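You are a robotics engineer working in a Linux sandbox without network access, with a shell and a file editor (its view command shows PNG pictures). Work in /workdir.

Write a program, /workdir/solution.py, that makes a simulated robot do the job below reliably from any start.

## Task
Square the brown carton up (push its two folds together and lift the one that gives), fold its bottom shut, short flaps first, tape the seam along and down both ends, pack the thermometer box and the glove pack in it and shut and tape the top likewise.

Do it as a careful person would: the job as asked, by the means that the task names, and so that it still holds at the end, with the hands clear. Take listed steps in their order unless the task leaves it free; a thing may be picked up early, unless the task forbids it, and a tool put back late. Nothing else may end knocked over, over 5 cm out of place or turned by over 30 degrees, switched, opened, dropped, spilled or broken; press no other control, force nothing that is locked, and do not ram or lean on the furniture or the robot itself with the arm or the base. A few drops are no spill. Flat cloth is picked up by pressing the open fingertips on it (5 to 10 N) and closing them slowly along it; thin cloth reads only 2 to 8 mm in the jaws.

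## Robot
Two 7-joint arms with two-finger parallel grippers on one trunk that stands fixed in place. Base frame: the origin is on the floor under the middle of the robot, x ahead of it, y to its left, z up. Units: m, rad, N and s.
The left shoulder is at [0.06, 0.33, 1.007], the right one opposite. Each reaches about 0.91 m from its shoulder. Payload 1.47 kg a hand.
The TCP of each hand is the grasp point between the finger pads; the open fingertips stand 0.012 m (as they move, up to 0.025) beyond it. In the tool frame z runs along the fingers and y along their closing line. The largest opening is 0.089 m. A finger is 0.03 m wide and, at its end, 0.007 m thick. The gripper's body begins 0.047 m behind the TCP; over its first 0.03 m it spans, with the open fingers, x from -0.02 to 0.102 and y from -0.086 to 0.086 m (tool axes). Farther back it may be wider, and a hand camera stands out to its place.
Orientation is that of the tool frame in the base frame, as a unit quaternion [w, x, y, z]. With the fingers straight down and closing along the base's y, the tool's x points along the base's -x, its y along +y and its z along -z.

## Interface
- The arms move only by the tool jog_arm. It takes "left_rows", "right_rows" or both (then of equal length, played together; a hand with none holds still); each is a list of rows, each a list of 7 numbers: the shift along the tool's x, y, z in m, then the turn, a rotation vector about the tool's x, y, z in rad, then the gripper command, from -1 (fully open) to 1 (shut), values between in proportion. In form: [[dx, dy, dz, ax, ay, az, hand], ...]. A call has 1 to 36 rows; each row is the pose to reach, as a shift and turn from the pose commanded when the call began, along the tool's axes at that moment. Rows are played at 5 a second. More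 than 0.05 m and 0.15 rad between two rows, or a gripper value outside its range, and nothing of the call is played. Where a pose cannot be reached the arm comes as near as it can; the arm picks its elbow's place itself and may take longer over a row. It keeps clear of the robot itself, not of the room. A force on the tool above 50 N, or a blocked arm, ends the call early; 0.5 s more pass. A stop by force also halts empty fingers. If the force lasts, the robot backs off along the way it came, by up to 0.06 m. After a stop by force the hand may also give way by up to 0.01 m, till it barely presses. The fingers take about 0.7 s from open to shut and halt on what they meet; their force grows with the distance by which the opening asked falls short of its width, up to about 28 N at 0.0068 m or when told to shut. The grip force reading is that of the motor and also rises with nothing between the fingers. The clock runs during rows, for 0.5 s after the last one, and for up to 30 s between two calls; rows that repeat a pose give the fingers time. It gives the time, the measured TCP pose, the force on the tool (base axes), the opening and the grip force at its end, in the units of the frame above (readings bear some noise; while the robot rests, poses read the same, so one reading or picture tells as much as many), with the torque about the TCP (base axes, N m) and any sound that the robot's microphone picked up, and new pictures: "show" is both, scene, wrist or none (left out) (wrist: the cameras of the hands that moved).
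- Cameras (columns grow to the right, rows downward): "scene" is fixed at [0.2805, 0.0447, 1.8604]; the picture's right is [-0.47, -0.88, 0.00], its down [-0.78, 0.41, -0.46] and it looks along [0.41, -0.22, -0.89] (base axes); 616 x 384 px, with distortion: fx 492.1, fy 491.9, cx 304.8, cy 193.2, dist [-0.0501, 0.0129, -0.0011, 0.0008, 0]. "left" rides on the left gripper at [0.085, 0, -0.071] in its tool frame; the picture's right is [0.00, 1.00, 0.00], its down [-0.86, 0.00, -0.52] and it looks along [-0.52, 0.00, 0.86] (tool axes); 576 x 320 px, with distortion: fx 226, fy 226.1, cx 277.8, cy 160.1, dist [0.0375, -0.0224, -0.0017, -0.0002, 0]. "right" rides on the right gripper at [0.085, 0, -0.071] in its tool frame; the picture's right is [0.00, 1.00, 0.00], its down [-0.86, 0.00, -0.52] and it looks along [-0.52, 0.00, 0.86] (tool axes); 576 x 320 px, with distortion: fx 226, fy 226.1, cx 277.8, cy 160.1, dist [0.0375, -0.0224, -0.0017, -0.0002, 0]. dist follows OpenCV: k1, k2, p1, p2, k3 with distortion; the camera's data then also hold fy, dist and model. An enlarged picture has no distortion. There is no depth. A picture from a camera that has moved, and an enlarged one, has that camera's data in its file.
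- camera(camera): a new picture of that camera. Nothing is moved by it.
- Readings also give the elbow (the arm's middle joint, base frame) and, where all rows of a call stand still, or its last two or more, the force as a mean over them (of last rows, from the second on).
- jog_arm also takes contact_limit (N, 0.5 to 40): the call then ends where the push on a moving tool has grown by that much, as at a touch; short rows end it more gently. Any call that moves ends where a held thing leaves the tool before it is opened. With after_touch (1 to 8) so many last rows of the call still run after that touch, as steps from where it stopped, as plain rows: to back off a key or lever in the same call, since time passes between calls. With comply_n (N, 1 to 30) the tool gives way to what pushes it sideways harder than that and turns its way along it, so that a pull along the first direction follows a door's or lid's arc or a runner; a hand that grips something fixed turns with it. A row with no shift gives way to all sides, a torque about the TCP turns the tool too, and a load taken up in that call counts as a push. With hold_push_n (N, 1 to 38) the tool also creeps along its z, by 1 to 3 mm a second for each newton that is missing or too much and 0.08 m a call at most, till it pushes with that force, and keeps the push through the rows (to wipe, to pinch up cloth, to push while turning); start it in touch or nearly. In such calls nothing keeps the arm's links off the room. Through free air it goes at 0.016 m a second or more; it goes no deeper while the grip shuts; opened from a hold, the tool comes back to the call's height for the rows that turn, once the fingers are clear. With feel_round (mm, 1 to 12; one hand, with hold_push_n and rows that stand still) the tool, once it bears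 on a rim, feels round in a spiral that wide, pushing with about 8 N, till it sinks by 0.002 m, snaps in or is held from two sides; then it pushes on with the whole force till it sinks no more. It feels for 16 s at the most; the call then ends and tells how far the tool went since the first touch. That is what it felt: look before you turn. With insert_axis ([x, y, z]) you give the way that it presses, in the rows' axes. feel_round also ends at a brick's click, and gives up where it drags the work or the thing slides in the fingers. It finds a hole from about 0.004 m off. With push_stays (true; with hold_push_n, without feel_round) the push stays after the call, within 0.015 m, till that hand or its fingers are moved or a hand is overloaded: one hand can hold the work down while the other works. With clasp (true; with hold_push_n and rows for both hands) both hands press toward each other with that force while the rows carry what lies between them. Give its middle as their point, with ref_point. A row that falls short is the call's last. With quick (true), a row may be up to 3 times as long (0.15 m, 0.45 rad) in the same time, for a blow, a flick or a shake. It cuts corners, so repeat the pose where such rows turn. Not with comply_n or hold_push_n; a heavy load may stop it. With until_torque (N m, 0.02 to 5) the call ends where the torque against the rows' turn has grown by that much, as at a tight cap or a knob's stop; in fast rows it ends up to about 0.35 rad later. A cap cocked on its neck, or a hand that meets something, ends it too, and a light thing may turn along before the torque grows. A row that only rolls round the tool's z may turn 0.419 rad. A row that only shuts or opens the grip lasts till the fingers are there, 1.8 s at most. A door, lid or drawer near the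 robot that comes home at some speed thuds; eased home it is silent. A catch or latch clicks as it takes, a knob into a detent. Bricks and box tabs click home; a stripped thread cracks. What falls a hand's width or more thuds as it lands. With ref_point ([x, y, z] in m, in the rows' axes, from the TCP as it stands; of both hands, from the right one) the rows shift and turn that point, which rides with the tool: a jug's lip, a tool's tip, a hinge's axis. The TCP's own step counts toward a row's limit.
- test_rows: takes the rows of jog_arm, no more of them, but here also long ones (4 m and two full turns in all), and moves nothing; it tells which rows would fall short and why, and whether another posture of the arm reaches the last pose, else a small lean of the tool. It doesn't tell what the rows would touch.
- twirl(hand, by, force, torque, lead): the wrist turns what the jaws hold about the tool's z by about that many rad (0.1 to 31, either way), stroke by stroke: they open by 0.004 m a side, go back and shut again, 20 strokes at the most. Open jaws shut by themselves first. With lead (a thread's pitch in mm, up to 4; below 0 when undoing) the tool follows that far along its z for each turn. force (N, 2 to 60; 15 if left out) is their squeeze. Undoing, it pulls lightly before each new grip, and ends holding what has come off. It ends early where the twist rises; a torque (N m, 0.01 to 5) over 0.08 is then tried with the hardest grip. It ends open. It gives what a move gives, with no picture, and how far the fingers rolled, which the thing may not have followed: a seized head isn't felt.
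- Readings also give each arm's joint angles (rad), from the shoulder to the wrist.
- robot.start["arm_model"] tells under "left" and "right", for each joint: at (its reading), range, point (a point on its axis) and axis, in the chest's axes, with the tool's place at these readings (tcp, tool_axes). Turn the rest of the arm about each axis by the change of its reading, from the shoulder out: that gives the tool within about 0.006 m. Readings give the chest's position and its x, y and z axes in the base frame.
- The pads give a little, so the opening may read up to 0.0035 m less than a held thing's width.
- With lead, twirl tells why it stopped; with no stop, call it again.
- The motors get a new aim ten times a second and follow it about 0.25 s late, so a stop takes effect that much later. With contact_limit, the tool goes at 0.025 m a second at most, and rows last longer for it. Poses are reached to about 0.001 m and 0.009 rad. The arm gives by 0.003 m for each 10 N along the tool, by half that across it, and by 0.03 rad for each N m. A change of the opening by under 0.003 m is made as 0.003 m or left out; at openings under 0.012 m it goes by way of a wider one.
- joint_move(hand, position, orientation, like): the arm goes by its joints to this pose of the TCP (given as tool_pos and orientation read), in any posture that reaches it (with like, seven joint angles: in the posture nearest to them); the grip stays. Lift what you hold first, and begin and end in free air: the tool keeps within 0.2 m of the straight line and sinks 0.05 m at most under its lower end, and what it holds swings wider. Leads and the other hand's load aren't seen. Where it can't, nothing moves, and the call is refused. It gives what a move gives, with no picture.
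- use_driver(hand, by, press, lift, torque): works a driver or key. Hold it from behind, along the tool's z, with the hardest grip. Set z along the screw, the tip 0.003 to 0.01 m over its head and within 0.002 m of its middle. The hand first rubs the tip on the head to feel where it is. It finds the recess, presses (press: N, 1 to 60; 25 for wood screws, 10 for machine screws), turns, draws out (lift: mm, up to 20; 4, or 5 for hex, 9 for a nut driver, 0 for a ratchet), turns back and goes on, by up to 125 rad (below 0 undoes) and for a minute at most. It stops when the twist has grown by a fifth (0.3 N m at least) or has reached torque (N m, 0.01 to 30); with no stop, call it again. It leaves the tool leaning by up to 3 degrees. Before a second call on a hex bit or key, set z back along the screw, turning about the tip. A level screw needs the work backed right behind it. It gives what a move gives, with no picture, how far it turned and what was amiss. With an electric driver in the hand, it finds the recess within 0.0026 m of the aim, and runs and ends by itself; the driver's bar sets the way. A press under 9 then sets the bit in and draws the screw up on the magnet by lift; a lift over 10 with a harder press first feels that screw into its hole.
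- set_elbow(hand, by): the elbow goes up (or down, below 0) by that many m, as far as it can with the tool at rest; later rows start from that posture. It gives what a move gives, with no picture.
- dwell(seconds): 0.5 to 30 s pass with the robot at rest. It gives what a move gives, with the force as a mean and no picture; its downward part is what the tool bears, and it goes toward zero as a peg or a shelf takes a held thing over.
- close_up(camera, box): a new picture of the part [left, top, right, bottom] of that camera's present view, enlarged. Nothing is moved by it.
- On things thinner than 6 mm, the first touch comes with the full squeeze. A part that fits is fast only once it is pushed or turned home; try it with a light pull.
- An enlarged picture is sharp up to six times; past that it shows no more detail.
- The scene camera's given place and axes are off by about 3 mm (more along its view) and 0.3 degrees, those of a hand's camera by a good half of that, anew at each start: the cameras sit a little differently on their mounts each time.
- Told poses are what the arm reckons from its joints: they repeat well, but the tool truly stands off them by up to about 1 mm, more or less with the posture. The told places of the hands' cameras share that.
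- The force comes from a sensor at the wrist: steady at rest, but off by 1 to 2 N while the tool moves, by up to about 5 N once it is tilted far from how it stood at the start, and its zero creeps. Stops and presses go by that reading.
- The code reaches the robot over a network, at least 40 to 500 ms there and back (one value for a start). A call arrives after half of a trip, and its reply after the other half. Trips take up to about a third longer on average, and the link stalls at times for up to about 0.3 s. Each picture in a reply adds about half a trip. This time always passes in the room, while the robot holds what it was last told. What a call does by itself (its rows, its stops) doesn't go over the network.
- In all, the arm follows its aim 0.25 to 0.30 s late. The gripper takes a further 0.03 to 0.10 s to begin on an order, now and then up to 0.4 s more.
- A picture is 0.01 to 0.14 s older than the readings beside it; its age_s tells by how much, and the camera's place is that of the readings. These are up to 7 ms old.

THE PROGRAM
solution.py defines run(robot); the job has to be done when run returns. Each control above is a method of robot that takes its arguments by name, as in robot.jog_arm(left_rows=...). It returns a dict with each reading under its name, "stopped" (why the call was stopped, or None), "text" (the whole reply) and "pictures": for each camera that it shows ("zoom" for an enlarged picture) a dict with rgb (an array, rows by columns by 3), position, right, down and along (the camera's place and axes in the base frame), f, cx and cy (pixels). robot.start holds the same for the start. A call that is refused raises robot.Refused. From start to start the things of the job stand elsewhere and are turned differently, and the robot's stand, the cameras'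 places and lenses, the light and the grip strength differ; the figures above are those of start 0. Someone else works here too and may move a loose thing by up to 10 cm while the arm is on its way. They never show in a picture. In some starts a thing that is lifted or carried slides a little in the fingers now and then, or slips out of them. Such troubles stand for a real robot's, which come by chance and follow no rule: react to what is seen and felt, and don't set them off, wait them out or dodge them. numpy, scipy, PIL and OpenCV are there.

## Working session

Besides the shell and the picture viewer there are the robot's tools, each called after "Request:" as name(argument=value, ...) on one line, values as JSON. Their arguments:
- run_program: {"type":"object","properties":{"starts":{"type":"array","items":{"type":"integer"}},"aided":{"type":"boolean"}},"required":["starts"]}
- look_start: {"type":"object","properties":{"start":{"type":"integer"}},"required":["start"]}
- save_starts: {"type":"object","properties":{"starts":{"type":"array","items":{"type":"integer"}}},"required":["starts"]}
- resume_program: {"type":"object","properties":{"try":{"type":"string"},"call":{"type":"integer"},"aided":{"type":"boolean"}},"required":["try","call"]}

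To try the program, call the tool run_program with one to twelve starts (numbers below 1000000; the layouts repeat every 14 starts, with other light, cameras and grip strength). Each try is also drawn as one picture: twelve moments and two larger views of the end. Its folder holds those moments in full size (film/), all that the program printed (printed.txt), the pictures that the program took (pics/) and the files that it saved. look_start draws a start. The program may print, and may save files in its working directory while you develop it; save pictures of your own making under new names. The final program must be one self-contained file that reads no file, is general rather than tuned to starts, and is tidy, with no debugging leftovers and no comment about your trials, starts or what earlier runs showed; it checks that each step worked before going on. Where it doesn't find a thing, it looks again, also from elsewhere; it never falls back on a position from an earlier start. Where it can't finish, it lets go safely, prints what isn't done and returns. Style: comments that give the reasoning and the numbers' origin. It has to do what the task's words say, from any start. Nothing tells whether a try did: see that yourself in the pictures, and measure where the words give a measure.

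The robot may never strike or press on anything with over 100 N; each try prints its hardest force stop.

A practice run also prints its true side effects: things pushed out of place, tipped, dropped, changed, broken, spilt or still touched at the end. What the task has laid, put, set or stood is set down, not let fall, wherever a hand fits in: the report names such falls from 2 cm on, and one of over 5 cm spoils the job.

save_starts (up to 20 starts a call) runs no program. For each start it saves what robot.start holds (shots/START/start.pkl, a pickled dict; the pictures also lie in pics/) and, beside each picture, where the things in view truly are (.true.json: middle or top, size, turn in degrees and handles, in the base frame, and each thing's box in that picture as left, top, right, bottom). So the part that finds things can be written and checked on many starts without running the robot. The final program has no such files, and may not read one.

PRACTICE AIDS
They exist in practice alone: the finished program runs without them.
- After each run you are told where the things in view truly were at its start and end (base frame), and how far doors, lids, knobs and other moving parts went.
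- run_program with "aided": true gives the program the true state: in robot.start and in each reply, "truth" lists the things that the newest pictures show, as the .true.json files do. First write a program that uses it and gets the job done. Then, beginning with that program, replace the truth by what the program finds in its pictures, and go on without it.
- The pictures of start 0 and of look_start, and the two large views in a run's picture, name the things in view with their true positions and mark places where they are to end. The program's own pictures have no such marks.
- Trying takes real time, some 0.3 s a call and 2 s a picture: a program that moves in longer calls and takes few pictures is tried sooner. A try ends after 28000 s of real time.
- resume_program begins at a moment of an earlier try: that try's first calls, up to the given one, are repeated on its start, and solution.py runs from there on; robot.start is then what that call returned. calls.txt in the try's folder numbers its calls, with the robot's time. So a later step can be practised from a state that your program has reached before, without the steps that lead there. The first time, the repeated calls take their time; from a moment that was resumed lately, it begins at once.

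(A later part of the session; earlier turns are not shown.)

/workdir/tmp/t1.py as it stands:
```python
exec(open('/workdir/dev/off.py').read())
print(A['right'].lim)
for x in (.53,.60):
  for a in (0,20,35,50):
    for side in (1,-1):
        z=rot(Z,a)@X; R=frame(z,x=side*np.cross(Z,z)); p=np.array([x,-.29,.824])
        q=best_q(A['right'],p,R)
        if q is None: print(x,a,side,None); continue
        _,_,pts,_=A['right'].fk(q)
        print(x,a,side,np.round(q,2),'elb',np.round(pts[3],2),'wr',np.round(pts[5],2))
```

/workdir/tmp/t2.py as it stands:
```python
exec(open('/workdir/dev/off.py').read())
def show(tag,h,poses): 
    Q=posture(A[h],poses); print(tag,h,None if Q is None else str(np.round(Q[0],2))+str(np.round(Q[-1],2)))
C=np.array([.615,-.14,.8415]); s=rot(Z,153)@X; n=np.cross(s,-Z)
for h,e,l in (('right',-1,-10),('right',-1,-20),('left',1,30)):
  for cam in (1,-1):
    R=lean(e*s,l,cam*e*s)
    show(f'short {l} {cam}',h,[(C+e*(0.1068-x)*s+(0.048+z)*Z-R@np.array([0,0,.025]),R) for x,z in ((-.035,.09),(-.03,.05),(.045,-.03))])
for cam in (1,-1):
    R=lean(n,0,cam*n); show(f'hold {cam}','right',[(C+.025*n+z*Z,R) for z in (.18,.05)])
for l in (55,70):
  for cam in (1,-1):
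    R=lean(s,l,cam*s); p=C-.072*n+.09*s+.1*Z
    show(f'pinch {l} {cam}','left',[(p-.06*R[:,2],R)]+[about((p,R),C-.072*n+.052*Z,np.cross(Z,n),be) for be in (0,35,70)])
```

```bash
cd /workdir; cat src/b_things.py; cat src/c_eyes.py
```

```text
# ------------------------------------------------------------------------------------------------------------
# The things
# ------------------------------------------------------------------------------------------------------------

# The carton's measures: long and short wall from crease to crease, wall height, flap length, card thickness.
LENGTH, WIDTH, WALL, FLAP, CARD = 0.2135, 0.1435, 0.101, 0.07, 0.0035
# Its three attitudes, each named by the height of the face that is shut next: none when it lies on a long wall,
# flap + wall + card when it stands on its open top flaps, wall + card above and below when it stands on its bottom.
LYING, BOTTOM_UP, UPRIGHT = 0.0, 0.1745, 0.106
UNFOLDED, FOLDED = (0, 0, 0, 0), (90, 90, 90, 90)


def slab(a, b, reach):
    """The corners of a piece of card that has the edge a-b and extends from it by the vector reach."""
    half = unit(np.cross(b - a, reach)) * CARD / 2
    return np.array([point + side for point in (a, b, a + reach, b + reach) for side in (half, -half)])


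class Carton(NamedTuple):
    """The carton. s runs along its long walls, n is level and a quarter turn to the left of s.

    Standing, s points toward the robot's left shoulder: the near end is at +s, the far end at -s, the left
    wall at -n and the right wall at +n. Lying, s points to the right and the bottom flaps face the robot.
    """
    centre: np.ndarray  # the point of the table under the middle of the four walls
    yaw: float  # heading of s
    deck: float
    skew: float = 90.0  # angle from the long to the short walls: 2 when flat, 90 when square
    flaps: tuple = UNFOLDED  # inward bends of the upper flaps: left, near, right, far

    @property
    def s(self):
        return heading(self.yaw)

    @property
    def n(self):
        return heading(self.yaw + 90)

    @property
    def body(self):
        """The middle of the four walls, with axes along the long walls, across them and toward the upper flaps."""
        if self.deck == LYING:
            return Pose(self.centre + (WIDTH * sin(self.skew) + CARD) / 2 * Z, np.column_stack([self.s, Z, -self.n]))
        return Pose(self.centre + (self.deck - CARD - WALL / 2) * Z, turn(Z, self.yaw))

    def at(self, s, n, z):
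        """A point given from the middle of the deck."""
        return self.centre + s * self.s + n * self.n + (self.deck + z) * Z

    def parts(self):
        across = WIDTH / 2 * heading(self.skew)
        creases = [a * LENGTH / 2 * X + b * across for a, b in ((-1, -1), (1, -1), (1, 1), (-1, 1))]
        pieces = []
        for k, bend in enumerate(self.flaps):
            a, b = creases[k], creases[(k + 1) % 4]
            inward = unit(np.cross(Z, b - a))
            hinge = (WALL / 2 - CARD * (k % 2)) * Z  # the short flaps hinge one card lower, to lie under the long ones
            pieces += [slab(a - WALL / 2 * Z, b - WALL / 2 * Z, WALL * Z),
                       slab(a + hinge, b + hinge, FLAP * (cos(bend) * Z + sin(bend) * inward)),
                       slab(a - hinge, b - hinge, FLAP * (inward if self.deck == UPRIGHT else -Z))]
        return self.body.carry(pieces)

    def near(self, points, margin):
        """Whether any of the points comes within margin of the box around the carton."""
        axes = turn(Z, self.yaw)
        own, others = self.parts().reshape(-1, 3) @ axes, points @ axes
        return np.any(np.all((others > own.min(axis=0) - margin) & (others < own.max(axis=0) + margin), axis=1))


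class Pack(NamedTuple):
    """A box to be packed. Its sides and the right half of its top bear its colour, the left half is white."""
    name: str
    colour: str
    length: float
    width: float
    height: float

    def parts(self, lies, eye):
        """The coloured faces that show from the point eye, if the middle of the pack's underside has the pose lies."""
        xs, ys, zs = (-self.length / 2, self.length / 2), (-self.width / 2, self.width / 2), (0, self.height)
        eye = (eye - lies.p) @ lies.R
        faces = [corners(xs, (ys[0], 0), zs[1:])]
        faces += [corners([x], ys, zs) for x in xs if eye[0] / x > 1]
        faces += [corners(xs, [y], zs) for y in ys if eye[1] / y > 1]
        return lies.carry(faces)


PACKS = (Pack('thermometer box', 'teal', 0.17, 0.056, 0.04), Pack('glove pack', 'purple', 0.16, 0.054, 0.038))


def disc(x, y, z, radius):
    return np.array([(x + radius * cos(a), y + radius * sin(a), z) for a in range(0, 360, 10)])


# The tape gun lies on its side. Its own frame has the origin in the handle's middle, x toward the nose, y toward
# the side of the tape roll and the blade, and z along the axes of the roll and the roller.
GUN_HEIGHT = 0.029  # of that origin over the table
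GUN_RED_PARTS = (corners((-0.056, 0.072), (-0.0105, 0.0105), (-0.015, 0.015)), disc(0.13, 0.027, 0.0255, 0.036))
GUN_OUTLINE = corners((-0.056, 0.13, 0.247), (-0.045, 0.081), (-0.029, 0.029))
ROLLER, ROLLER_RADIUS = np.array([0.2352, -0.0326, 0.0]), 0.012


# ------------------------------------------------------------------------------------------------------------
# Seeing: a thing is found by fitting the outline of its model to the outline of its colour in a picture
# ------------------------------------------------------------------------------------------------------------

# Hue and its tolerance in degrees, and least saturation, with the table taken as white. The least saturation is
# about half the thing's own, which puts the outline in the middle of a blurred edge.
COLOURS = {'brown': (26, 12, 0.24), 'red': (0, 13, 0.3), 'teal': (188, 22, 0.17), 'purple': (260, 25, 0.15)}


def outside(shapes, pixels):
    """How far the pixels lie outside the union of some convex shapes (negative inside)."""
    distance = np.full(len(pixels), np.inf)
    for shape in shapes:
        hull = shape[cv2.convexHull(shape.astype(np.float32), returnPoints=False).ravel()]
        normals = (np.roll(hull, -1, axis=0) - hull)[:, ::-1] * [1, -1]
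        normals /= np.linalg.norm(normals, axis=1, keepdims=True) + 1e-9
        distance = np.minimum(distance, (pixels @ normals.T - np.sum(hull * normals, axis=1)).max(axis=1))
    return distance


def grown(mask, pixels):
    return cv2.dilate(mask.astype(np.uint8), np.ones((2 * pixels + 1,) * 2, np.uint8)) > 0


class View:
    """A picture, freed of its distortion and its colour cast, and doubled in size so that outlines come out finer."""

    def __init__(self, picture, arms=()):
        self.eye = np.array(picture['position'])
        self.axes = np.column_stack([picture['right'], picture['down'], picture['along']])
        lens = np.array([[picture['f'], 0, picture['cx']], [0, picture.get('fy', picture['f']), picture['cy']], [0, 0, 1]])
        self.lens = np.diag([2, 2, 1]) @ lens
        rows, columns = picture['rgb'].shape[:2]
        source = cv2.initUndistortRectifyMap(lens, np.array(picture.get('dist', np.zeros(5)), float), None, self.lens,
                                             (2 * columns, 2 * rows), cv2.CV_32FC1)
        rgb = cv2.remap(cv2.GaussianBlur(picture['rgb'].astype(np.float32), (0, 0), 0.6), *source, cv2.INTER_LINEAR)
        paleness = np.where(rgb.max(axis=2) < 250, rgb.min(axis=2), 0)
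        white = rgb[paleness >= np.percentile(paleness, 88)].mean(axis=0)
        self.hue, self.saturation, self.value = cv2.split(cv2.cvtColor(rgb / (white + 1e-3), cv2.COLOR_RGB2HSV))
        # Nothing is known behind the black fingers, behind the arms and beyond the picture's edge.
        self.hidden = (self.value < 0.13) | self.drawn(arms)
        self.hidden[[0, -1]] = self.hidden[:, [0, -1]] = True

    def project(self, points):
        seen = (points - self.eye) @ self.axes @ self.lens.T
        return seen[..., :2] / np.maximum(seen[..., 2:], 0.01)

    def on_level(self, pixels, z):
        """The points at height z that show at these pixels."""
        rays = np.column_stack([pixels, np.ones(len(pixels))]) @ np.linalg.inv(self.lens).T @ self.axes.T
        return self.eye + rays * (z - self.eye[2]) / np.minimum(rays[:, 2:], -1e-3)

    def drawn(self, parts):
        """The pixels that some convex parts cover; parts that reach behind the camera are left out."""
        mask = np.zeros(self.value.shape, np.uint8)
        for part in parts:
            if np.all((part - self.eye) @ self.axes[:, 2] > 0.02):
                cv2.fillConvexPoly(mask, cv2.convexHull(self.project(part).round().astype(np.int32)), 1)
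        return mask > 0

    def coloured(self, colour):
        hue, tolerance, saturation = COLOURS[colour]
        mask = (np.abs((self.hue - hue + 180) % 360 - 180) < tolerance) & (self.saturation > saturation) & ~self.hidden
        return cv2.morphologyEx(mask.astype(np.uint8), cv2.MORPH_OPEN, np.ones((3, 3), np.uint8)) > 0

    def patch(self, colour, z, reach, around, within):
        """The largest patch of a colour whose middle, taken at height z, lies within a distance of the point around,
        together with the patches in its reach. Gives its pixels, its middle and the heading of its long axis."""
        _, labels, stats, middles = cv2.connectedComponentsWithStats(self.coloured(colour).astype(np.uint8))
        places = self.on_level(middles, z)
        areas = stats[:, cv2.CC_STAT_AREA] * (np.linalg.norm((places - around)[:, :2], axis=1) < within)
        areas[0] = 0
        if areas.max() < 150:
            return None
        mask = ((areas > 0.06 * areas.max()) & (np.linalg.norm(places - places[areas.argmax()], axis=1) < reach))[labels]
        points = self.on_level(np.argwhere(mask)[::5, ::-1], z)
        x, y = np.linalg.eigh(np.cov(points[:, :2].T))[1][:, 1]
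        return mask, points.mean(axis=0), np.degrees(np.arctan2(y, x))

    def fit(self, mask, model, guesses, spread):
        """The numbers for which model(numbers), a list of convex parts, has the mask's outline, or None.

        Starts from each guess; spread tells how far each number may plausibly lie from it.
        """
        # Slots, creases and lettering inside a patch are no outline.
        mask = cv2.morphologyEx(mask.astype(np.uint8), cv2.MORPH_CLOSE, np.ones((7, 7), np.uint8)) > 0
        outline = np.argwhere(mask & grown(~mask, 1) & ~grown(self.hidden, 4))[:, ::-1].astype(float)
        if len(outline) < 80:
            return None
        outline = outline[::len(outline) // 400 + 1]
        spread = np.array(spread, float)
        best, fewest = None, 1.0
        for guess in guesses:
            def misses(x):  # the last unknown lets blur thicken or thin the whole patch, by about a pixel
                return outside(self.project_all(model(guess + spread * x[:-1])), outline) - x[-1]

            # Gauss-Newton steps that heed ever nearer points only, so that other things' edges drop out.
            x, unity = np.zeros(len(spread) + 1), np.eye(len(spread) + 1)
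            for scale in (60, 40, 30, 20, 14, 10, 7, 5, 4, 3, 3):
                miss = misses(x)
                slopes = np.column_stack([misses(x + 0.001 * way) - miss for way in unity]) / 0.001
                weighted = slopes.T / (1 + (miss / scale) ** 2) ** 2
                x -= np.linalg.solve(weighted @ slopes + scale ** 2 * 4 * unity, weighted @ miss + scale ** 2 * 4 * x)
            strays = np.mean(1 - 1 / (1 + (misses(x) / 3) ** 2))
            if strays < fewest:
                best, fewest = guess + spread * x[:-1], strays
        drawn = self.drawn(model(best))
        covered, spilt = np.mean(mask[drawn & ~self.hidden]) if np.any(drawn & ~self.hidden) else 0, np.mean(~grown(drawn, 3)[mask])
        self.quality = (fewest, covered, spilt)
        return best if fewest < 0.6 and covered > 0.65 and spilt < 0.15 else None

    def project_all(self, parts):
        return [self.project(part) for part in parts]

    def table_edge(self):
        """The x of the table's near edge, where the dark floor gives way to the pale top."""
        xs = np.arange(0.38, 0.66, 0.002)
        u, v = self.project(corners(xs, np.linspace(-0.6, 0.2, 41), [TABLE])).astype(np.float32).reshape(len(xs), -1, 2).T
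        seen = cv2.remap(np.where(self.hidden, np.nan, self.value).astype(np.float32), u, v, cv2.INTER_NEAREST,
                         borderValue=np.nan)
        rises = np.nansum(np.clip(seen[:, 4:] - seen[:, :-4], 0, 0.3), axis=0)
        return xs[2 + rises.argmax()] if rises.max() > 2 else None

    def carton(self, like, skews=(), flaps=()):
        """The carton, taken to be in the attitude of like; skews and flaps are other shapes that it may have."""
        patch = self.patch('brown', like.body.p[2], 0.16, like.centre, 0.3)
        if patch is None:
            return None
        mask, middle, long_axis = patch
        shapes = [like] + [like._replace(skew=skew) for skew in skews] + [like._replace(flaps=bends) for bends in flaps]
        # It is looked for both where it is expected and where the patch is, in case it has been moved.
        places = [(*like.centre[:2], like.yaw), (*middle[:2], like.yaw + (long_axis - like.yaw + 90) % 180 - 90)]

        def carton(numbers):
            return Carton(np.array([*numbers[:2], TABLE]), numbers[2], like.deck, numbers[3], tuple(numbers[4:]))

        give = (1, 0.1) if like.skew < 5 else (15, 3) if like.deck == LYING else (15, 25)
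        found = self.fit(mask, lambda numbers: carton(numbers).parts(),
                         [np.array([*place, shape.skew, *shape.flaps]) for place in places for shape in shapes],
                         (0.05, 0.05, 20, give[0], *[give[1]] * 4))
        return None if found is None else carton(found)

    def pack(self, pack, floor=TABLE):
        """The pose of the middle of the pack's underside, with x pointing away from the robot."""
        patch = self.patch(pack.colour, floor + pack.height, 0.14, 0.7 * X, 0.4)
        if patch is None:
            return None
        mask, middle, long_axis = patch

        def pose(numbers):
            return Pose(np.array([*numbers[:2], floor]), turn(Z, numbers[2]))

        def print_on(lies):  # the white half bears lettering, the table on the other side of the coloured half doesn't
            half = self.drawn([lies.carry(corners((-0.07, 0.07), (0.005, 0.022), [pack.height]))]) & ~self.hidden & ~mask
            return np.abs(cv2.Laplacian(cv2.GaussianBlur(self.value, (0, 0), 2), cv2.CV_32F))[half].sum()

        guesses = [np.array([*(middle + pack.width / 4 * heading(yaw + 90))[:2], yaw]) for yaw in (long_axis, long_axis + 180)]
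        fits = [self.fit(mask, lambda numbers: pack.parts(pose(numbers), self.eye), [guess], (0.03, 0.03, 15)) for guess in guesses]
        lies = max((pose(found) for found in fits if found is not None), key=print_on, default=None)
        return None if lies is None else lies if lies.R[0, 0] > 0 else lies.about(lies.p, Z, 180)

    def gun(self):
        """The pose of the tape gun on the table."""
        patch = self.patch('red', TABLE + 0.05, 0.2, np.array([0.7, -0.55, 0]), 0.35)
        if patch is None:
            return None
        mask, middle, long_axis = patch

        def pose(numbers):
            return Pose(np.array([*numbers[:2], TABLE + GUN_HEIGHT]), turn(Z, numbers[2]))

        # The red parts' middle lies 0.08 ahead of the handle's, and their long axis 12 degrees left of it.
        found = self.fit(mask, lambda numbers: [pose(numbers).carry(part) for part in GUN_RED_PARTS],
                         [np.array([*(middle - 0.08 * heading(a))[:2], a - 12]) for a in (long_axis, long_axis + 180)],
                         (0.03, 0.03, 15))
        return None if found is None else pose(found)

    def held_gun(self, tool, grip):
        """The tool's pose in the frame of the gun that it holds, which may have sagged or slid from the pose grip."""
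        def grip_now(numbers):
            return (grip + numbers[:3]).about(grip.p + numbers[:3], Y, numbers[3])

        def parts(numbers):
            now = grip_now(numbers)
            return [tool.carry((part - now.p) @ now.R) for part in GUN_RED_PARTS]

        mask = self.coloured('red') & grown(self.drawn(parts(np.zeros(4))), 80)
        found = self.fit(mask, parts, [np.zeros(4)], (0.01, 0.002, 0.006, 6))
        return None if found is None else grip_now(found)
```

```bash
cd /workdir; cat src/d_job.py; cat src/stub.py
```

```text
DEPTH=0.048


class Job:
    def __init__(self, robot):
        self.rig = Rig(robot)
        self.left, self.right = self.rig.left, self.rig.right
        self.eyes = Eyes(self.rig)

    def rep(self, tag, box=None):
        axes = np.eye(3) if box is None else np.array([box.s, box.n, Z])
        print(tag, *[np.round(axes @ h.force, 1) for h in (self.left, self.right)], self.eyes.state())

    def turn_over(self, box):
        left, right, s, n = self.left, self.right, box.s, box.n
        axis = box.centre + 0.092 * Z
        spindle = put((0, 0, tip(0.02)), frame(-n, s), axis + (WIDTH + CARD) / 2 * n)
        pivot = put((-0.016, 0, tip(SHUT)), frame(0.72 * n - 0.38 * s - 0.58 * Z, -n), axis - (WIDTH + CARD) / 2 * n)
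        rise = 0.085 * Z
        rolled = [(spindle + rise).about(axis + rise, n, a) for a in np.linspace(0, 180, 7)]
        right.opening, left.opening = 0.02, SHUT
        right.go(spindle + 0.05 * n + 0.08 * Z, spindle, *rolled, rolled[-1] - rise)
        left.go(pivot - 0.04 * n + 0.08 * Z, pivot, pivot + rise)
        self.rig.move({left: [pivot - 0.02 * n], right: [spindle + 0.02 * n]}, rest=2)
        left.tare(), right.tare()
        squeeze = 0.0
        for _ in range(6):
            clasp = (right.force - left.force) @ n / 2
            if clasp > 9:
                break
            squeeze += min(0.004, (11 - clasp) / 2500)
            self.rig.move({left: [pivot + squeeze * n], right: [spindle - squeeze * n]}, step=0.005, rest=2)
            self.rep(f'clasp {squeeze:.4f}', box)
        else:
            raise Trouble('the carton is not between the hands')
        self.rig.move({left: [left.aim + rise], right: [right.aim + rise]}, step=0.015, rest=1)
        self.rep('up', box)
        for k in (1, 3, 5):
            right.move(*[pose - squeeze * n for pose in rolled[k:k + 2]], rest=1)
            self.rep('roll', box)
        drop = rise + (2 * 0.092 - BOTTOM_UP) * Z
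        self.rig.move({left: [left.aim - drop + 0.01 * Z], right: [right.aim - drop + 0.01 * Z]}, step=0.015, rest=1)
        self.rep('low', box)
        self.rig.move({left: [left.aim - 0.011 * Z], right: [right.aim - 0.011 * Z]}, step=0.003, rest=1)
        self.rep('down', box)
        self.rig.move({left: [left.aim - 0.03 * n], right: [right.aim + 0.03 * n]}, step=0.006)
        self.rig.move({left: [left.aim - 0.02 * n + 0.1 * Z], right: [right.aim + 0.03 * n + 0.1 * Z]})
        self.rep('off', box)

    def placing(self, box, opening, height):
        return put((0, 0, tip(opening)), leaning(box.s, 26, -box.s), box.centre - 0.005 * box.s + height * Z)

    def spread_flaps(self, box):
        left, right, s, n = self.left, self.right, box.s, box.n

        def finger(side, x, z):
            R = leaning(side * n + (0.9 * s if side < 0 else 0 * s), 27 if side < 0 else 17, side * n)
            return put((0.016, 0, tip(SHUT)), R, box.at(0, side * (WIDTH / 2 + x), z))

        way = ((-0.022, 0.048), (0.0, 0.047), (0.017, 0.043), (0.032, 0.035), (0.043, 0.026))
        left.opening = right.opening = SHUT
        for hand, side in ((left, -1), (right, 1)):
            hand.go(finger(side, -0.022, 0.11) + 0.04 * side * n, *[finger(side, *w) for w in way])
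        self.rig.move({left: [finger(-1, -0.022, 0.1), finger(-1, *way[0])], right: [finger(1, -0.022, 0.1), finger(1, *way[0])]}, step=0.02, rest=2)
        left.tare(), right.tare()
        for w in way[1:]:
            self.rig.move({left: [finger(-1, *w)], right: [finger(1, *w)]}, step=0.008, rest=1)
            self.rep(w, box)
        self.rig.move({left: [finger(-1, 0.01, 0.06), finger(-1, 0.02, 0.12)], right: [finger(1, 0.01, 0.06), finger(1, 0.02, 0.12)]}, step=0.015, rest=1)
        self.rep('out', box)
        right.go(right.home)

    def pack(self, name, box, floor):
        left, s = self.left, box.s
        length, width, height = PACKS[name]
        lies = self.eyes.pack(name)
        along = lies.R[:, 0]
        depth = 0.010
        grip = put((0, 0, tip(width)), leaning(-along, 26, along), lies.p + (height - depth) * Z)
        left.opening = 0.08
        left.go(grip + 0.1 * Z, grip, grip + 0.18 * Z)
        left.move(grip + 0.04 * Z, grip, step=0.02)
        left.jaws(SHUT)
        inside = self.placing(box, width, floor + height - depth)
        above = inside + (UPRIGHT + FLAP + 0.02 - floor) * Z
        left.move(grip + (above.p[2] - grip.p[2]) * Z, step=0.025)
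        left.move(above, step=0.025, rest=2)
        left.tare()
        for gap in (0.011,) if floor < 0.02 else (0.0,):
            left.move(inside + gap * Z, step=0.008, rest=2)
            self.rep(f'gap {gap} {left.pose.p[2]-inside.p[2]:.3f}', box)
        left.jaws(width + 0.006)
        self.rep('open', box)
        left.move(inside + 0.032 * Z, step=0.008)
        left.jaws(0.02)
        left.move(above, step=0.02)
        self.rep('out', box)
        note(self.eyes.truth('left').get(name)['centre'])

    def fold_short_flaps(self, box):
        left, right, s, n = self.left, self.right, box.s, box.n

        def near(x, z):
            return put((0, 0, tip(SHUT)), leaning(s, 55, -n), box.at(LENGTH / 2 - x, 0.024, z - 0.005))

        def far(x, z):
            return put((0, -OPEN / 2, tip(OPEN)), frame(-Z, n), box.at(x - LENGTH / 2, 0.024, z - 0.005))

        left.opening, right.opening = SHUT, OPEN
        left.go(near(-0.05, 0.09), near(-0.03, 0.05), near(0.03, 0))
        right.go(far(-0.02, 0.1), far(-0.02, 0.05), far(0.06, 0))
        self.rig.move({left: [near(-0.026, 0.05)], right: [far(-0.02, 0.05)]}, step=0.02, rest=2)
        left.tare(), right.tare()
        self.rig.move({left: [near(*w) for w in ((-0.006, 0.05), (0.01, 0.045), (0.025, 0.034))],
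                       right: [far(*w) for w in ((0.0, 0.048), (0.015, 0.042), (0.03, 0.03))]}, step=0.008, rest=1)
        self.rep('45', box)
        left.move(near(0.032, 0.018), near(0.033, 0.0), step=0.008, rest=1)
        self.rep('near', box)
        right.move(far(0.042, 0.016), far(0.054, 0.005), far(0.06, -0.006), step=0.008, rest=1)
        self.rep('far', box)
        left.move(near(0.02, 0.02), near(-0.05, 0.09), step=0.015, rest=1)
        self.rep('held', box)

    def fold_long_flaps(self, box, flare):
        left, right, s, n = self.left, self.right, box.s, box.n
        hinge = box.at(0, -WIDTH / 2, -0.001)

        def pinch(angle):
            return Pose(hinge + 0.085 * s + 0.047 * Z, leaning(s, 70, s)).about(hinge, -s, angle)

        def push(x, z):
            R = leaning(n - 0.7 * s, 25, n)
            return put((0, 0, tip(SHUT)), frame(R[:, 2], np.cross(s, R[:, 2])), box.at(-0.03, WIDTH / 2 - x, z))

        def hold(across, z):
            return put((0.016, 0, tip(0.04)), leaning(s, 30, s), box.at(0.07, across, z))

        arc = [pinch(a) for a in np.linspace(-flare, 70, 9)]
        left.opening = 0.04
        left.go(arc[0].back(0.08), *arc)
        left.move(arc[0], step=0.015)
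        left.jaws(SHUT)
        self.rep(f'pinch {left.width}', box)
        left.move(*arc[1:], step=0.008, rest=1)
        self.rep('front', box)
        right.move(right.aim + 0.05 * Z, step=0.015)
        right.opening = SHUT
        right.move(right.aim + 0.05 * Z, push(-0.06, 0.11), push(-0.055, 0.055), rest=1)
        right.tare()
        right.move(*[push(*w) for w in ((-0.02, 0.055), (-0.005, 0.052), (0.01, 0.044), (0.02, 0.034), (0.03, 0.022),
                                        (0.038, 0.012), (0.042, 0.006))], step=0.008, rest=1)
        self.rep('back', box)
        left.move(pinch(55), pinch(40), step=0.008)
        left.jaws(0.025)
        left.move(left.aim.back(0.07), step=0.02)
        self.rep('let go', box)
        left.opening = 0.04
        left.move(hold(-0.03, 0.085) + 0.04 * s, hold(-0.022, 0.065), rest=2)
        left.tare()
        left.move(hold(-0.016, 0.04), hold(-0.008, 0.02), hold(0, 0.002), step=0.008, rest=2)
        left.press(-Z, 14)
        self.rep('hold', box)
        right.move(push(0.03, 0.03), push(-0.03, 0.1), step=0.015)
        self.rep('off', box)
        self.rig.in_the_way = box._replace(shut=True)

    def fetch_gun(self):
        right = self.right
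        lies = self.eyes.gun()
        grip = Pose(lies.carry(GUN_GRIP.p), lies.R @ GUN_GRIP.R)
        right.opening = 0.05
        right.go(grip + 0.15 * Z, grip)
        right.move(grip + 0.05 * Z, grip, step=0.02)
        right.jaws(SHUT)
        right.move(grip + 0.15 * Z, step=0.02, rest=2)
        return grip

    def return_gun(self, grip):
        right = self.right
        right.swing(grip + 0.15 * Z, grip)
        right.move(grip + 0.025 * Z, step=0.02)
        right.touch(grip - 0.01 * Z, 3.5)
        right.jaws(0.05)
        right.move(grip + 0.15 * Z, step=0.03)

    def tape(self, box):
        left, right, s, n = self.left, self.right, box.s, box.n
        held = GUN_GRIP
        end = (LENGTH + CARD) / 2 + 0.012

        def gun(x, z, tilt):
            nose = -s * np.cos(np.radians(tilt)) - Z * np.sin(np.radians(tilt))
            axes = np.column_stack([nose, np.cross(n, nose), n])
            return Pose(box.at(x, 0, z) + axes @ (held.p - ROLLER), axes @ held.R)

        def gun_rep(tag):
            t = self.eyes.truth('right').get('red tape gun'); P = right.pose
            note(tag, (np.array(t['handles'][0]) - P.p) @ P.R, (np.array(t['centre']) - P.p) @ P.R, 'want', -held.p @ held.R, (np.array([.095, .018, 0]) - held.p) @ held.R)

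        def heard(tag):
            self.rep(f"{tag} {' '.join(self.rig.sounds)}", box); self.rig.sounds = []

        left.press(-Z, 14)
        start = gun(-end - 0.02, -DEPTH, 88)
        right.swing(start + 0.15 * n + 0.03 * Z, start, gun(-end, 0.012, 88), gun(0, 0.012, 88), gun(end, 0.012, 42), gun(end, -0.056, 42))
        right.move(start, step=0.025)
        right.move(gun(-end - 0.006, -DEPTH, 88), step=0.005, rest=2)
        right.tare()
        right.press(s, 5.5, 750)
        first = (right.aim.p - gun(0, 0, 88).p) @ s
        heard(f'wall {first:.4f}')
        for z in (-0.044, -0.038, -0.03, -0.02, -0.004):
            right.move(gun(first, z, 88), step=0.005, rest=2)
            heard(z)
        right.move(gun(first - 0.006, 0.004, 88), gun(first - 0.004, 0.016, 88), gun(first + 0.012, 0.016, 88), step=0.005, rest=2)
        heard('over')
        right.press(-Z, 8)
        top = (right.aim.p - gun(0, 0, 88).p) @ Z
        heard(f'top {top:.4f}')
        right.move(gun(0.0, top, 88), step=0.008)
        heard('half')
        out = unit(0.8 * s - n)
        side = put((0.016, 0, tip(SHUT)), leaning(out, 35, out), box.at(0.04, -0.06, 0))
        left.move(left.aim + 0.025 * Z, step=0.008)
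        left.opening = SHUT
        left.move(left.aim + 0.05 * Z + 0.03 * s)
        left.go(side + 0.07 * Z + 0.03 * out, side)
        left.move(side + 0.015 * Z, rest=2)
        left.tare()
        left.move(side - 0.004 * Z, step=0.004, rest=2)
        left.press(-Z, 18, 2200)
        heard('side')
        last = first + 2 * (end - 0.007)
        right.move(gun(0.03, top, 80), gun(0.06, top, 60), gun(0.09, top, 42), gun(last - 0.008, top, 42), step=0.006, rest=2)
        heard('seam')
        right.move(gun(last + 0.004, top + 0.003, 42), gun(last + 0.016, top, 42), gun(last + 0.016, -0.008, 42), step=0.005, rest=2)
        heard('edge')
        right.tare()
        right.press(-s, 5.5, 750)
        heard('wall2')
        last = (right.aim.p - gun(0, 0, 42).p) @ s
        right.move(gun(last, -0.053, 42), step=0.005, rest=1)
        heard(f'down {last:.4f}')
        right.move(gun(last + 0.003, -0.053, 56), step=0.004, rest=1)
        heard('cut')
        right.move(gun(end + 0.025, -0.05, 56), step=0.008)
        right.move(gun(end + 0.03, 0.05, 70), gun(0.05, 0.06, 88) + 0.1 * n)
        heard('away')
        left.move(side + 0.03 * Z, side + 0.07 * Z + 0.06 * out, step=0.015)


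def note(*words):
    print(*[np.round(w, 3) if isinstance(w, (float, np.ndarray)) else w for w in words])


class Eyes:
    def __init__(self, rig):
        self.rig = rig

    def truth(self, cam='scene'):
        self.rig.take(self.rig.robot.camera(camera=cam))
        return self.now()

    def now(self):
        return {t['name'].replace('brown carton ', ''): t for t in self.rig.readings.get('truth') or []}

    def state(self):
        T = self.now(); out = ''
        for n, t in sorted(T.items()):
            if "now" in t and abs(t["now"]) > 1.5 and n not in ("left wall", "back wall") and not ("bottom" in n and T.get("brown carton",{}).get("centre",[0,0,1])[2]<0.8 and t["now"]>89):
                out += ''.join(w[0] if w not in ('bottom', 'top') else w[0].upper() for w in n.split()[:2]) + '=%.0f ' % t['now']
        if 'brown carton' in T:
            t = T['brown carton']; out += f"F={t['centre']} {t['yaw']} t{t['tilt']}"
        return out

    def carton(self, deck, shut=False):
        T = self.truth(); t = T['brown carton']; yaw = 60 + (t['yaw'] - 60) % 180
        C = np.array(t['centre']) + WIDTH / 2 * heading(yaw + 90)
        if 'back wall' in T: C = (np.array(t['centre']) + T['back wall']['centre']) / 2
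        return Carton(np.array([C[0], C[1], TABLE]), yaw, deck, shut)

    def pack(self, name):
        t = self.truth()[name]
        return Pose(np.array([*t['centre'][:2], TABLE]), turn(Z, (t['yaw'] + 90) % 180 - 90))

    def gun(self):
        t = self.truth().get('red tape gun') or self.truth('right')['red tape gun']
        return Pose(np.array(t['handles'][0]), turn(Z, t['yaw']))
```

```bash
cd /workdir; ls dev; cat dev/tail.py; cat dev/v.py; cat src/t1.py src/t2.py
```

```text
base.py
c1.py
e1.py
e10.py
e11.py
e12.py
e13.py
e14.py
e15.py
e16.py
e17.py
e18.py
e19.py
e2.py
e20.py
e21.py
e22.py
e23.py
e24.py
e3.py
e4.py
e5.py
e6.py
e7.py
e8.py
e9.py
geo.py
gun.py
kin.py
mk.sh
mont.py
off.py
pr.sh
s6.py
tail.py
tr.py
v.py
def run(robot):
    import traceback
    try:
        main(robot)
    except Exception as e:
        print('EXC', repr(e), [(f.name, f.lineno) for f in traceback.extract_tb(e.__traceback__)][-5:])
import pickle, json, glob, time, sys
for f in ('a_core','b_things','c_eyes'): exec(open(f'/workdir/src/{f}.py').read())
np.set_printoptions(precision=3, suppress=True, linewidth=170)
def load(i): return pickle.load(open(f'/workdir/shots/{i}/start.pkl','rb'))
def lp(path):
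    d=json.load(open(path[:-4]+'.json')); d={k:(np.array(v) if isinstance(v,list) else v) for k,v in d.items()}
    d['rgb']=cv2.imread(path)[:,:,::-1].copy(); return d
def tr(i,cam='scene'):
    d=json.load(open(f'/workdir/shots/{i}/pics/000_{cam}.true.json')); return {t['name']:t for t in (d if isinstance(d,list) else d.get('things',d))}
def yaw_of(P): return np.degrees(np.arctan2(P.R[1,0],P.R[0,0]))
def show(v,parts=(),colour=None):
    im=(np.clip(cv2.cvtColor(cv2.merge([v.hue,v.saturation,v.value]),cv2.COLOR_HSV2BGR),0,1)*255).astype(np.uint8)
    if colour: m=v.coloured(colour); im[m&grown(~m,1)]=(0,255,255)
    im[v.hidden&grown(~v.hidden,1)]=(255,0,0)
    d=v.drawn(parts); im[d&grown(~d,1)]=(0,255,0); return im
def sheet(ims,cols,sc=0.5):
    ims=[cv2.resize(i,None,fx=sc,fy=sc,interpolation=cv2.INTER_AREA) for i in ims]; H=max(i.shape[0] for i in ims); W=max(i.shape[1] for i in ims)
    out=np.zeros((H*-(-len(ims)//cols),W*cols,3),np.uint8)
    for k,i in enumerate(ims): out[k//cols*H:k//cols*H+i.shape[0],k%cols*W:k%cols*W+i.shape[1]]=i
    cv2.imwrite('/workdir/tmp/a.png',out)
def main(robot):
    j=Job(robot); L,R=j.left,j.right
    box=j.eyes.carton(UPRIGHT,True); j.rig.in_the_way=box
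    grip=j.fetch_gun()
    j.tape(box)
    L.go(L.home)
    j.return_gun(grip)
    s,n=box.s,box.n
    P=put((0.085,0,-0.071),leaning(-s,5,-s),box.at(-0.2,0,0.13))
    R.go(P); robot.camera(camera='right')
    R.go(R.home)
    P=put((0.085,0,-0.071),leaning(s,15,s),box.at(0.24,0,0.13))
    L.go(P); robot.camera(camera='left')
import pickle
def main(robot):
    j=Job(robot); L,R=j.left,j.right; rig=j.rig; log=[]
    def snap(cam,tag):
        r=rig.take(robot.camera(camera=cam)); log.append((tag,cam,{k:v for k,v in rig.readings.items() if k not in('arm_model',)})); pickle.dump(log,open('log.pkl','wb')); return j.eyes.now()
    L.opening=R.opening=OPEN
    L.go(L.home); R.go(R.home); T=snap('scene','home')
    R.go(Pose(np.array([0.50,-0.25,1.10]),leaning(-X,10,-X))); T.update(snap('right','flat'))
    t=T['brown carton']; u=heading(t['yaw']); M=np.array(t['centre'])+0.07*u; M[2]=TABLE+0.007
    P=put((0,0,tip(OPEN)),frame(-Z,np.cross(u,Z)),M)
    G=put((0,0,tip(OPEN)),frame(-Z,-X),np.array([0.605,-0.25,M[2]]))
    R.go(P+0.08*Z,P,G); R.move(P+0.008*Z,rest=2); R.tare(); R.press(-Z,12,2200); dz=R.aim.p[2]-P.p[2]; j.rep(f'press {dz:.4f} {R.width}')
    R.move(R.aim.toward(G+dz*Z,0.5),step=0.008); j.rep('half')
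    R.move(G+dz*Z,step=0.008,rest=1); j.rep('there'); R.move(G+0.03*Z,step=0.01)
    R.go(Pose(np.array([0.50,-0.25,1.10]),leaning(-X,10,-X))); snap('right','flat'); j.rep('after')
    L.go(Pose(np.array([0.55,0.1,1.08]),leaning(-X,10,-X))); T.update(snap('left','packs'))
    for name,(l,w,h) in PACKS.items():
        t=T[name]; a=heading(t['yaw']); grip=put((0,0,tip(w)),leaning(-a,26,a),np.array([*t['centre'][:2],TABLE+h-0.01]))
        L.go(grip+0.11*Z); snap('left',name)
    L.go(L.home)
    R.go(Pose(np.array([0.55,-0.6,1.08]),leaning(-X,10,-X))); T.update(snap('right','gun'))
    t=T['red tape gun']; lies=Pose(np.array(t['handles'][0]), turn(Z, t['yaw']))
    grip = Pose(lies.carry(GUN_GRIP.p), lies.R @ GUN_GRIP.R); R.opening=0.07
    R.go(grip+0.13*Z,grip); snap('right','gun hover')
    R.move(grip+0.05*Z,grip,step=0.02); R.jaws(SHUT); snap('right','held')
    def inhand(tag):
        t=snap('right',tag)['red tape gun']; P=R.pose
        note(tag,(np.array(t['handles'][0]) - P.p) @ P.R, (np.array(t['centre']) - P.p) @ P.R, 'want', -GUN_GRIP.p @ GUN_GRIP.R, (np.array([.095, .018, 0]) - GUN_GRIP.p) @ GUN_GRIP.R,t['tilt'])
    R.move(grip+0.15*Z,step=0.02,rest=2); inhand('held')
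    R.move(grip+0.2*Z,grip+0.12*Z,grip+0.2*Z,grip+0.12*Z,step=0.049,rest=2); inhand('held')
    R.jaws(0.0195); inhand('held')
```

```bash
cd /workdir; cat dev/e4.py dev/e7.py dev/e8.py dev/e9.py dev/e10.py; cat dev/mont.py
```

```text
def wall(b):
    T = truth(b.last)
    for n in ('left wall','right wall'):
        if n in T: return T[n]['now']
    return 180-T['back wall']['now'] if 'back wall' in T else -1
def main(robot):
    b = Bot(robot)
    u = rot(Z, -89) @ X; lead = np.array([-0.016, 0, 0.023])
    def rep(tag):
        print(tag, np.round([b.force('left')@u,b.force('left')[2],b.force('right')@u,b.force('right')[2]],1), np.round([1000*((b.pose(h)[0]+b.pose(h)[1]@lead)[2]-0.72) for h in ('left','right')],1), wall(b), angles(b.last))
    p0 = b.cmd['right'][0]; l0=b.cmd['left'][0]; a0=4.8; RR=b.cmd['right'][1]; g=b.grip['right']
    arc = lambda k: 0.14*(np.cos(np.radians(k))*u + np.sin(np.radians(k))*Z)
    for a, rel in ((8,0.002),(12,0.004),(20,0.006),(30,0.007),(45,0.007),(60,0.007),(75,0.007),(90,0.007)):
        b.move(right=[(p0+arc(k)-arc(4.8)+rel*u,) for k in np.linspace(a0,a,5)[1:]], left=(l0-rel*u-0.003*Z,), hold=2); rep(a); a0=a
    b.pic('scene'); b.pic('right'); b.pic('left')
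    for a in (80,70,60,50,40):
        b.move(right=[(p0+arc(k)-arc(4.8)+(rel+0.004)*u,) for k in np.linspace(a0,a,3)[1:]], hold=2); rep(a); a0=a
    b.take(robot.dwell(seconds=10)); rep('wait')
def main(robot):
    b = Bot(robot); A = {h:Arm(START6, h) for h in ('left','right')}
    u = rot(Z, -89) @ X; v = np.cross(Z, u); w = Z
    b.move(left=(b.cmd['left'][0]-0.004*u,), right=(b.cmd['right'][0]+0.02*u,))
    b.move(left=(b.cmd['left'][0]+0.25*Z,), right=(b.cmd['right'][0]+0.15*Z,))
    b.move(left=(b.cmd['left'][0]-0.2*u,))
    b.take(robot.camera(camera='scene')); T=truth(b.last); print(angles(b.last))
    F=np.array(T['brown carton']['centre']); th=np.radians(180-T['back wall']['now'])
    Bk=F+0.1435*(np.cos(th)*u+np.sin(th)*w); print(Bk, T['back wall'])
    a=35; z=rot(Z,a)@v; R=frame(z,x=np.cross(Z,z)); p=Bk+0.03*u-(0.0505+0.045)*v
    q=A['right'].ik(p-0.07*z,R,[-0.41,0.51,0.05,2.58,2.16,1.52,1.6])[0]
    goq(b,A['right'],'right',A['right'].ik(p-0.1*z+0.1*Z,R,q)[0])
    b.move(right=[(p-0.07*z,R,grip_for(0.035)),(p,)],step=0.02); b.say('at'); b.pic('right')
    b.move(right=(p,R,1),hold=4); b.say('pinch'); sf(b)
    b.move(right=(p+0.15*Z,),step=0.03,hold=2); b.say('lift'); sf(b); print(b.torque('right'))
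    C0=np.column_stack([u,v,w]); 
    s=rot(Z,160)@X; C1=np.column_stack([s,-Z,np.cross(s,-Z)]); Q=C1@C0.T
    W=np.array([0.63,-0.17,0.72+0.1205]); Bk1=W+0.072*C1[:,2]+0.04*s
    p1=Bk1+Q@(p-Bk); R1=Q@R
    b.move(right=(p1+0.05*Z,R1),hold=2); b.say('turned'); print(b.joints('right'))
    b.take(robot.camera(camera='scene')); sf(b)
    b.move(right=(p1-0.02*Z,),contact_limit=3,step=0.004); b.say('down'); print(p1)
    b.take(robot.camera(camera='scene')); 
    for n,t in truth(b.last).items():
        if 'wall' in n or 'flap' in n or 'carton' in n: print(n,t.get('centre'),t.get('axis'),t.get('pivot'),t.get('now'))
def main(robot):
    b = Bot(robot); A = {h:Arm(START6, h) for h in ('left','right')}
    u = rot(Z, -89) @ X; v = np.cross(Z, u); w = Z
    p,R=b.cmd['right']
    C0=np.column_stack([u,v,w]); off=C0.T@(0.03*u-(0.0505+0.045)*v)
    s=rot(Z,160)@X; C1=np.column_stack([s,-Z,np.cross(s,-Z)]); Q=C1@C0.T; n=C1[:,2]
    W=np.array([0.63,-0.15,0.72+0.1205]); Bk1=W+0.072*n+0.04*s
    p1=Bk1+C1@off; R1=Q@R
    q0=b.joints('right'); q1=best_q(A['right'],p1+0.08*Z,R1); print(q0,q1)
    b.move(right=(p+0.1*Z,)); swing(b,A['right'],'right',p1+0.12*Z,R1,q1); print(b.joints('right'))
    b.move(right=(p1+0.02*Z,R1),hold=2); b.say('turned')
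    b.take(robot.camera(camera='scene')); sf(b)
    b.move(right=(p1-0.02*Z,),contact_limit=3,step=0.004); b.say('down'); print(p1)
    b.take(robot.camera(camera='scene')); T=truth(b.last); sf(b)
    # left pinch on the front flap
    F=np.array(T['brown carton']['centre']); 
    RL=frame(-Z*np.cos(0.5)-s*np.sin(0.5),x=-s); pL=F-0.07*s+0.0955*Z
    goq(b,A['left'],'left',best_q(A['left'],pL-0.1*RL[:,2]+0.03*Z,RL))
    b.move(left=[(pL-0.07*RL[:,2],RL,grip_for(0.04)),(pL,)],step=0.02); b.say('lat')
    b.move(left=(pL,RL,1),hold=4); b.say('lpinch'); b.take(robot.camera(camera='scene')); sf(b)
    th0=180-truth(b.last)['back wall']['now']
    arc=lambda a:0.1435*(np.cos(np.radians(a))*s+np.sin(np.radians(a))*n)
    pr=b.cmd['right'][0]; a0=th0; f0=b.force('right'); l0=b.force('left')
    for a in (70,80,90,100,110,120,110,100,90,80):
        b.move(right=[(pr+(arc(k)-arc(th0))*0.5,) for k in np.linspace(a0,a,3)[1:]],left=[(pL-(arc(k)-arc(th0))*0.5,) for k in np.linspace(a0,a,3)[1:]],hold=3); a0=a
        f=b.force('right')-f0; l=b.force('left')-l0
        print(a,np.round([f@s,f@n,l@s,l@n],1),np.round([b.torque('right')[2],b.torque('left')[2]],2),angles(b.last))
def main(robot):
    b = Bot(robot); A = {h:Arm(START6, h) for h in ('left','right')}
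    s=rot(Z,160)@X; n=np.cross(s,-Z)
    p=b.cmd['right'][0]; d=np.array([-0.0,0.04,0])
    b.move(right=[(p+0.01*Z,),(p+0.01*Z+d,),(p+d,)],step=0.02)
    b.take(robot.camera(camera='scene')); T=truth(b.last); sf(b)
    F=np.array(T['brown carton']['centre']); 
    RL=frame(-Z*np.cos(0.7)-s*np.sin(0.7),x=-s); pL=F-0.05*s+0.0955*Z
    print(best_q(A['left'],pL,RL))
    goq(b,A['left'],'left',best_q(A['left'],pL-0.1*RL[:,2]+0.03*Z,RL))
    b.move(left=[(pL-0.07*RL[:,2],RL,grip_for(0.04)),(pL,)],step=0.02); b.say('lat')
    b.move(left=(pL,RL,1),hold=4); b.say('lpinch'); b.take(robot.camera(camera='scene')); sf(b)
    th0=180-truth(b.last)['back wall']['now']
    arc=lambda a:0.1435*(np.cos(np.radians(a))*s+np.sin(np.radians(a))*n)
    pr=b.cmd['right'][0]; a0=th0; f0=b.force('right'); l0=b.force('left')
    for a in (60,70,80,90,100,110,120,110,100,90,80):
        b.move(right=[(pr+(arc(k)-arc(th0))*0.7,) for k in np.linspace(a0,a,3)[1:]],left=[(pL-(arc(k)-arc(th0))*0.3,) for k in np.linspace(a0,a,3)[1:]],hold=3); a0=a
        f=b.force('right')-f0; l=b.force('left')-l0
        print(a,np.round([f@s,f@n,l@s,l@n],1),np.round([b.torque('right')[2],b.torque('left')[2]],2),angles(b.last))
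def main(robot):
    b = Bot(robot); A = {h:Arm(START6, h) for h in ('left','right')}
    s=rot(Z,160)@X; n=np.cross(s,-Z)
    pL,RL=b.cmd['left']
    def rest():
        pL=b.cmd['left'][0]
        b.move(left=(pL+0.004*Z,RL,grip_for(0.07)),hold=4); b.move(right=(b.cmd['right'][0]+0.004*Z,),hold=3); b.take(robot.camera(camera='scene')); sf(b,'rest')
        b.take(robot.dwell(seconds=10)); sf(b,'rest10'); b.move(right=(b.cmd['right'][0]-0.004*Z,),hold=1)
    rest()
    for amax in (135,150):
        T=truth(b.last); F=np.array(T['brown carton']['centre']); pL=F-0.08*s+0.103*Z; pL[2]=0.942
        b.move(left=(pL,RL)); b.move(left=(pL,RL,1),hold=4)
        th0=180-truth(b.last)['back wall']['now']
        arc=lambda a:0.1435*(np.cos(np.radians(a))*s+np.sin(np.radians(a))*n)
        pr=b.cmd['right'][0]; a0=th0; f0=b.force('right'); l0=b.force('left')
        for a in (90,120,amax,90):
            b.move(right=[(pr+(arc(k)-arc(th0))*0.7,) for k in np.linspace(a0,a,6)[1:]],left=[(pL-(arc(k)-arc(th0))*0.3,) for k in np.linspace(a0,a,6)[1:]],hold=3); a0=a
            f=b.force('right')-f0; l=b.force('left')-l0
            print(a,np.round([f@s,f@n,l@s,l@n],1),angles(b.last))
        b.say()
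        rest()
import sys, glob, cv2, numpy as np, os
# mont.py run pattern cols [scale] [from to]
run = sorted(glob.glob('/workdir/runs/*'), key=os.path.getmtime)[-1] if sys.argv[1]=='last' else glob.glob(f'/workdir/runs/{sys.argv[1]}*')[0]
f = sorted(glob.glob(run + '/' + sys.argv[2]))
cols = int(sys.argv[3]); sc = float(sys.argv[4]) if len(sys.argv) > 4 else 1
if len(sys.argv) > 5: f = eval('f[' + sys.argv[5] + ']') if ':' in sys.argv[5] else [f[int(i)] for i in sys.argv[5].split(',')]
ims = []
for x in f:
    im = cv2.imread(x); im = cv2.resize(im, None, fx=sc, fy=sc, interpolation=cv2.INTER_AREA if sc < 1 else cv2.INTER_CUBIC)
    cv2.putText(im, os.path.basename(x)[:-4], (4, 14), 0, 0.5, (0, 255, 255), 1); ims.append(im)
H = max(i.shape[0] for i in ims); W = max(i.shape[1] for i in ims)
out = np.zeros((H * -(-len(ims) // cols), W * cols, 3), np.uint8)
for k, im in enumerate(ims): out[k // cols * H:k // cols * H + im.shape[0], k % cols * W:k % cols * W + im.shape[1]] = im
cv2.imwrite('/workdir/tmp/a.png', out); print(run, len(ims), out.shape)
```

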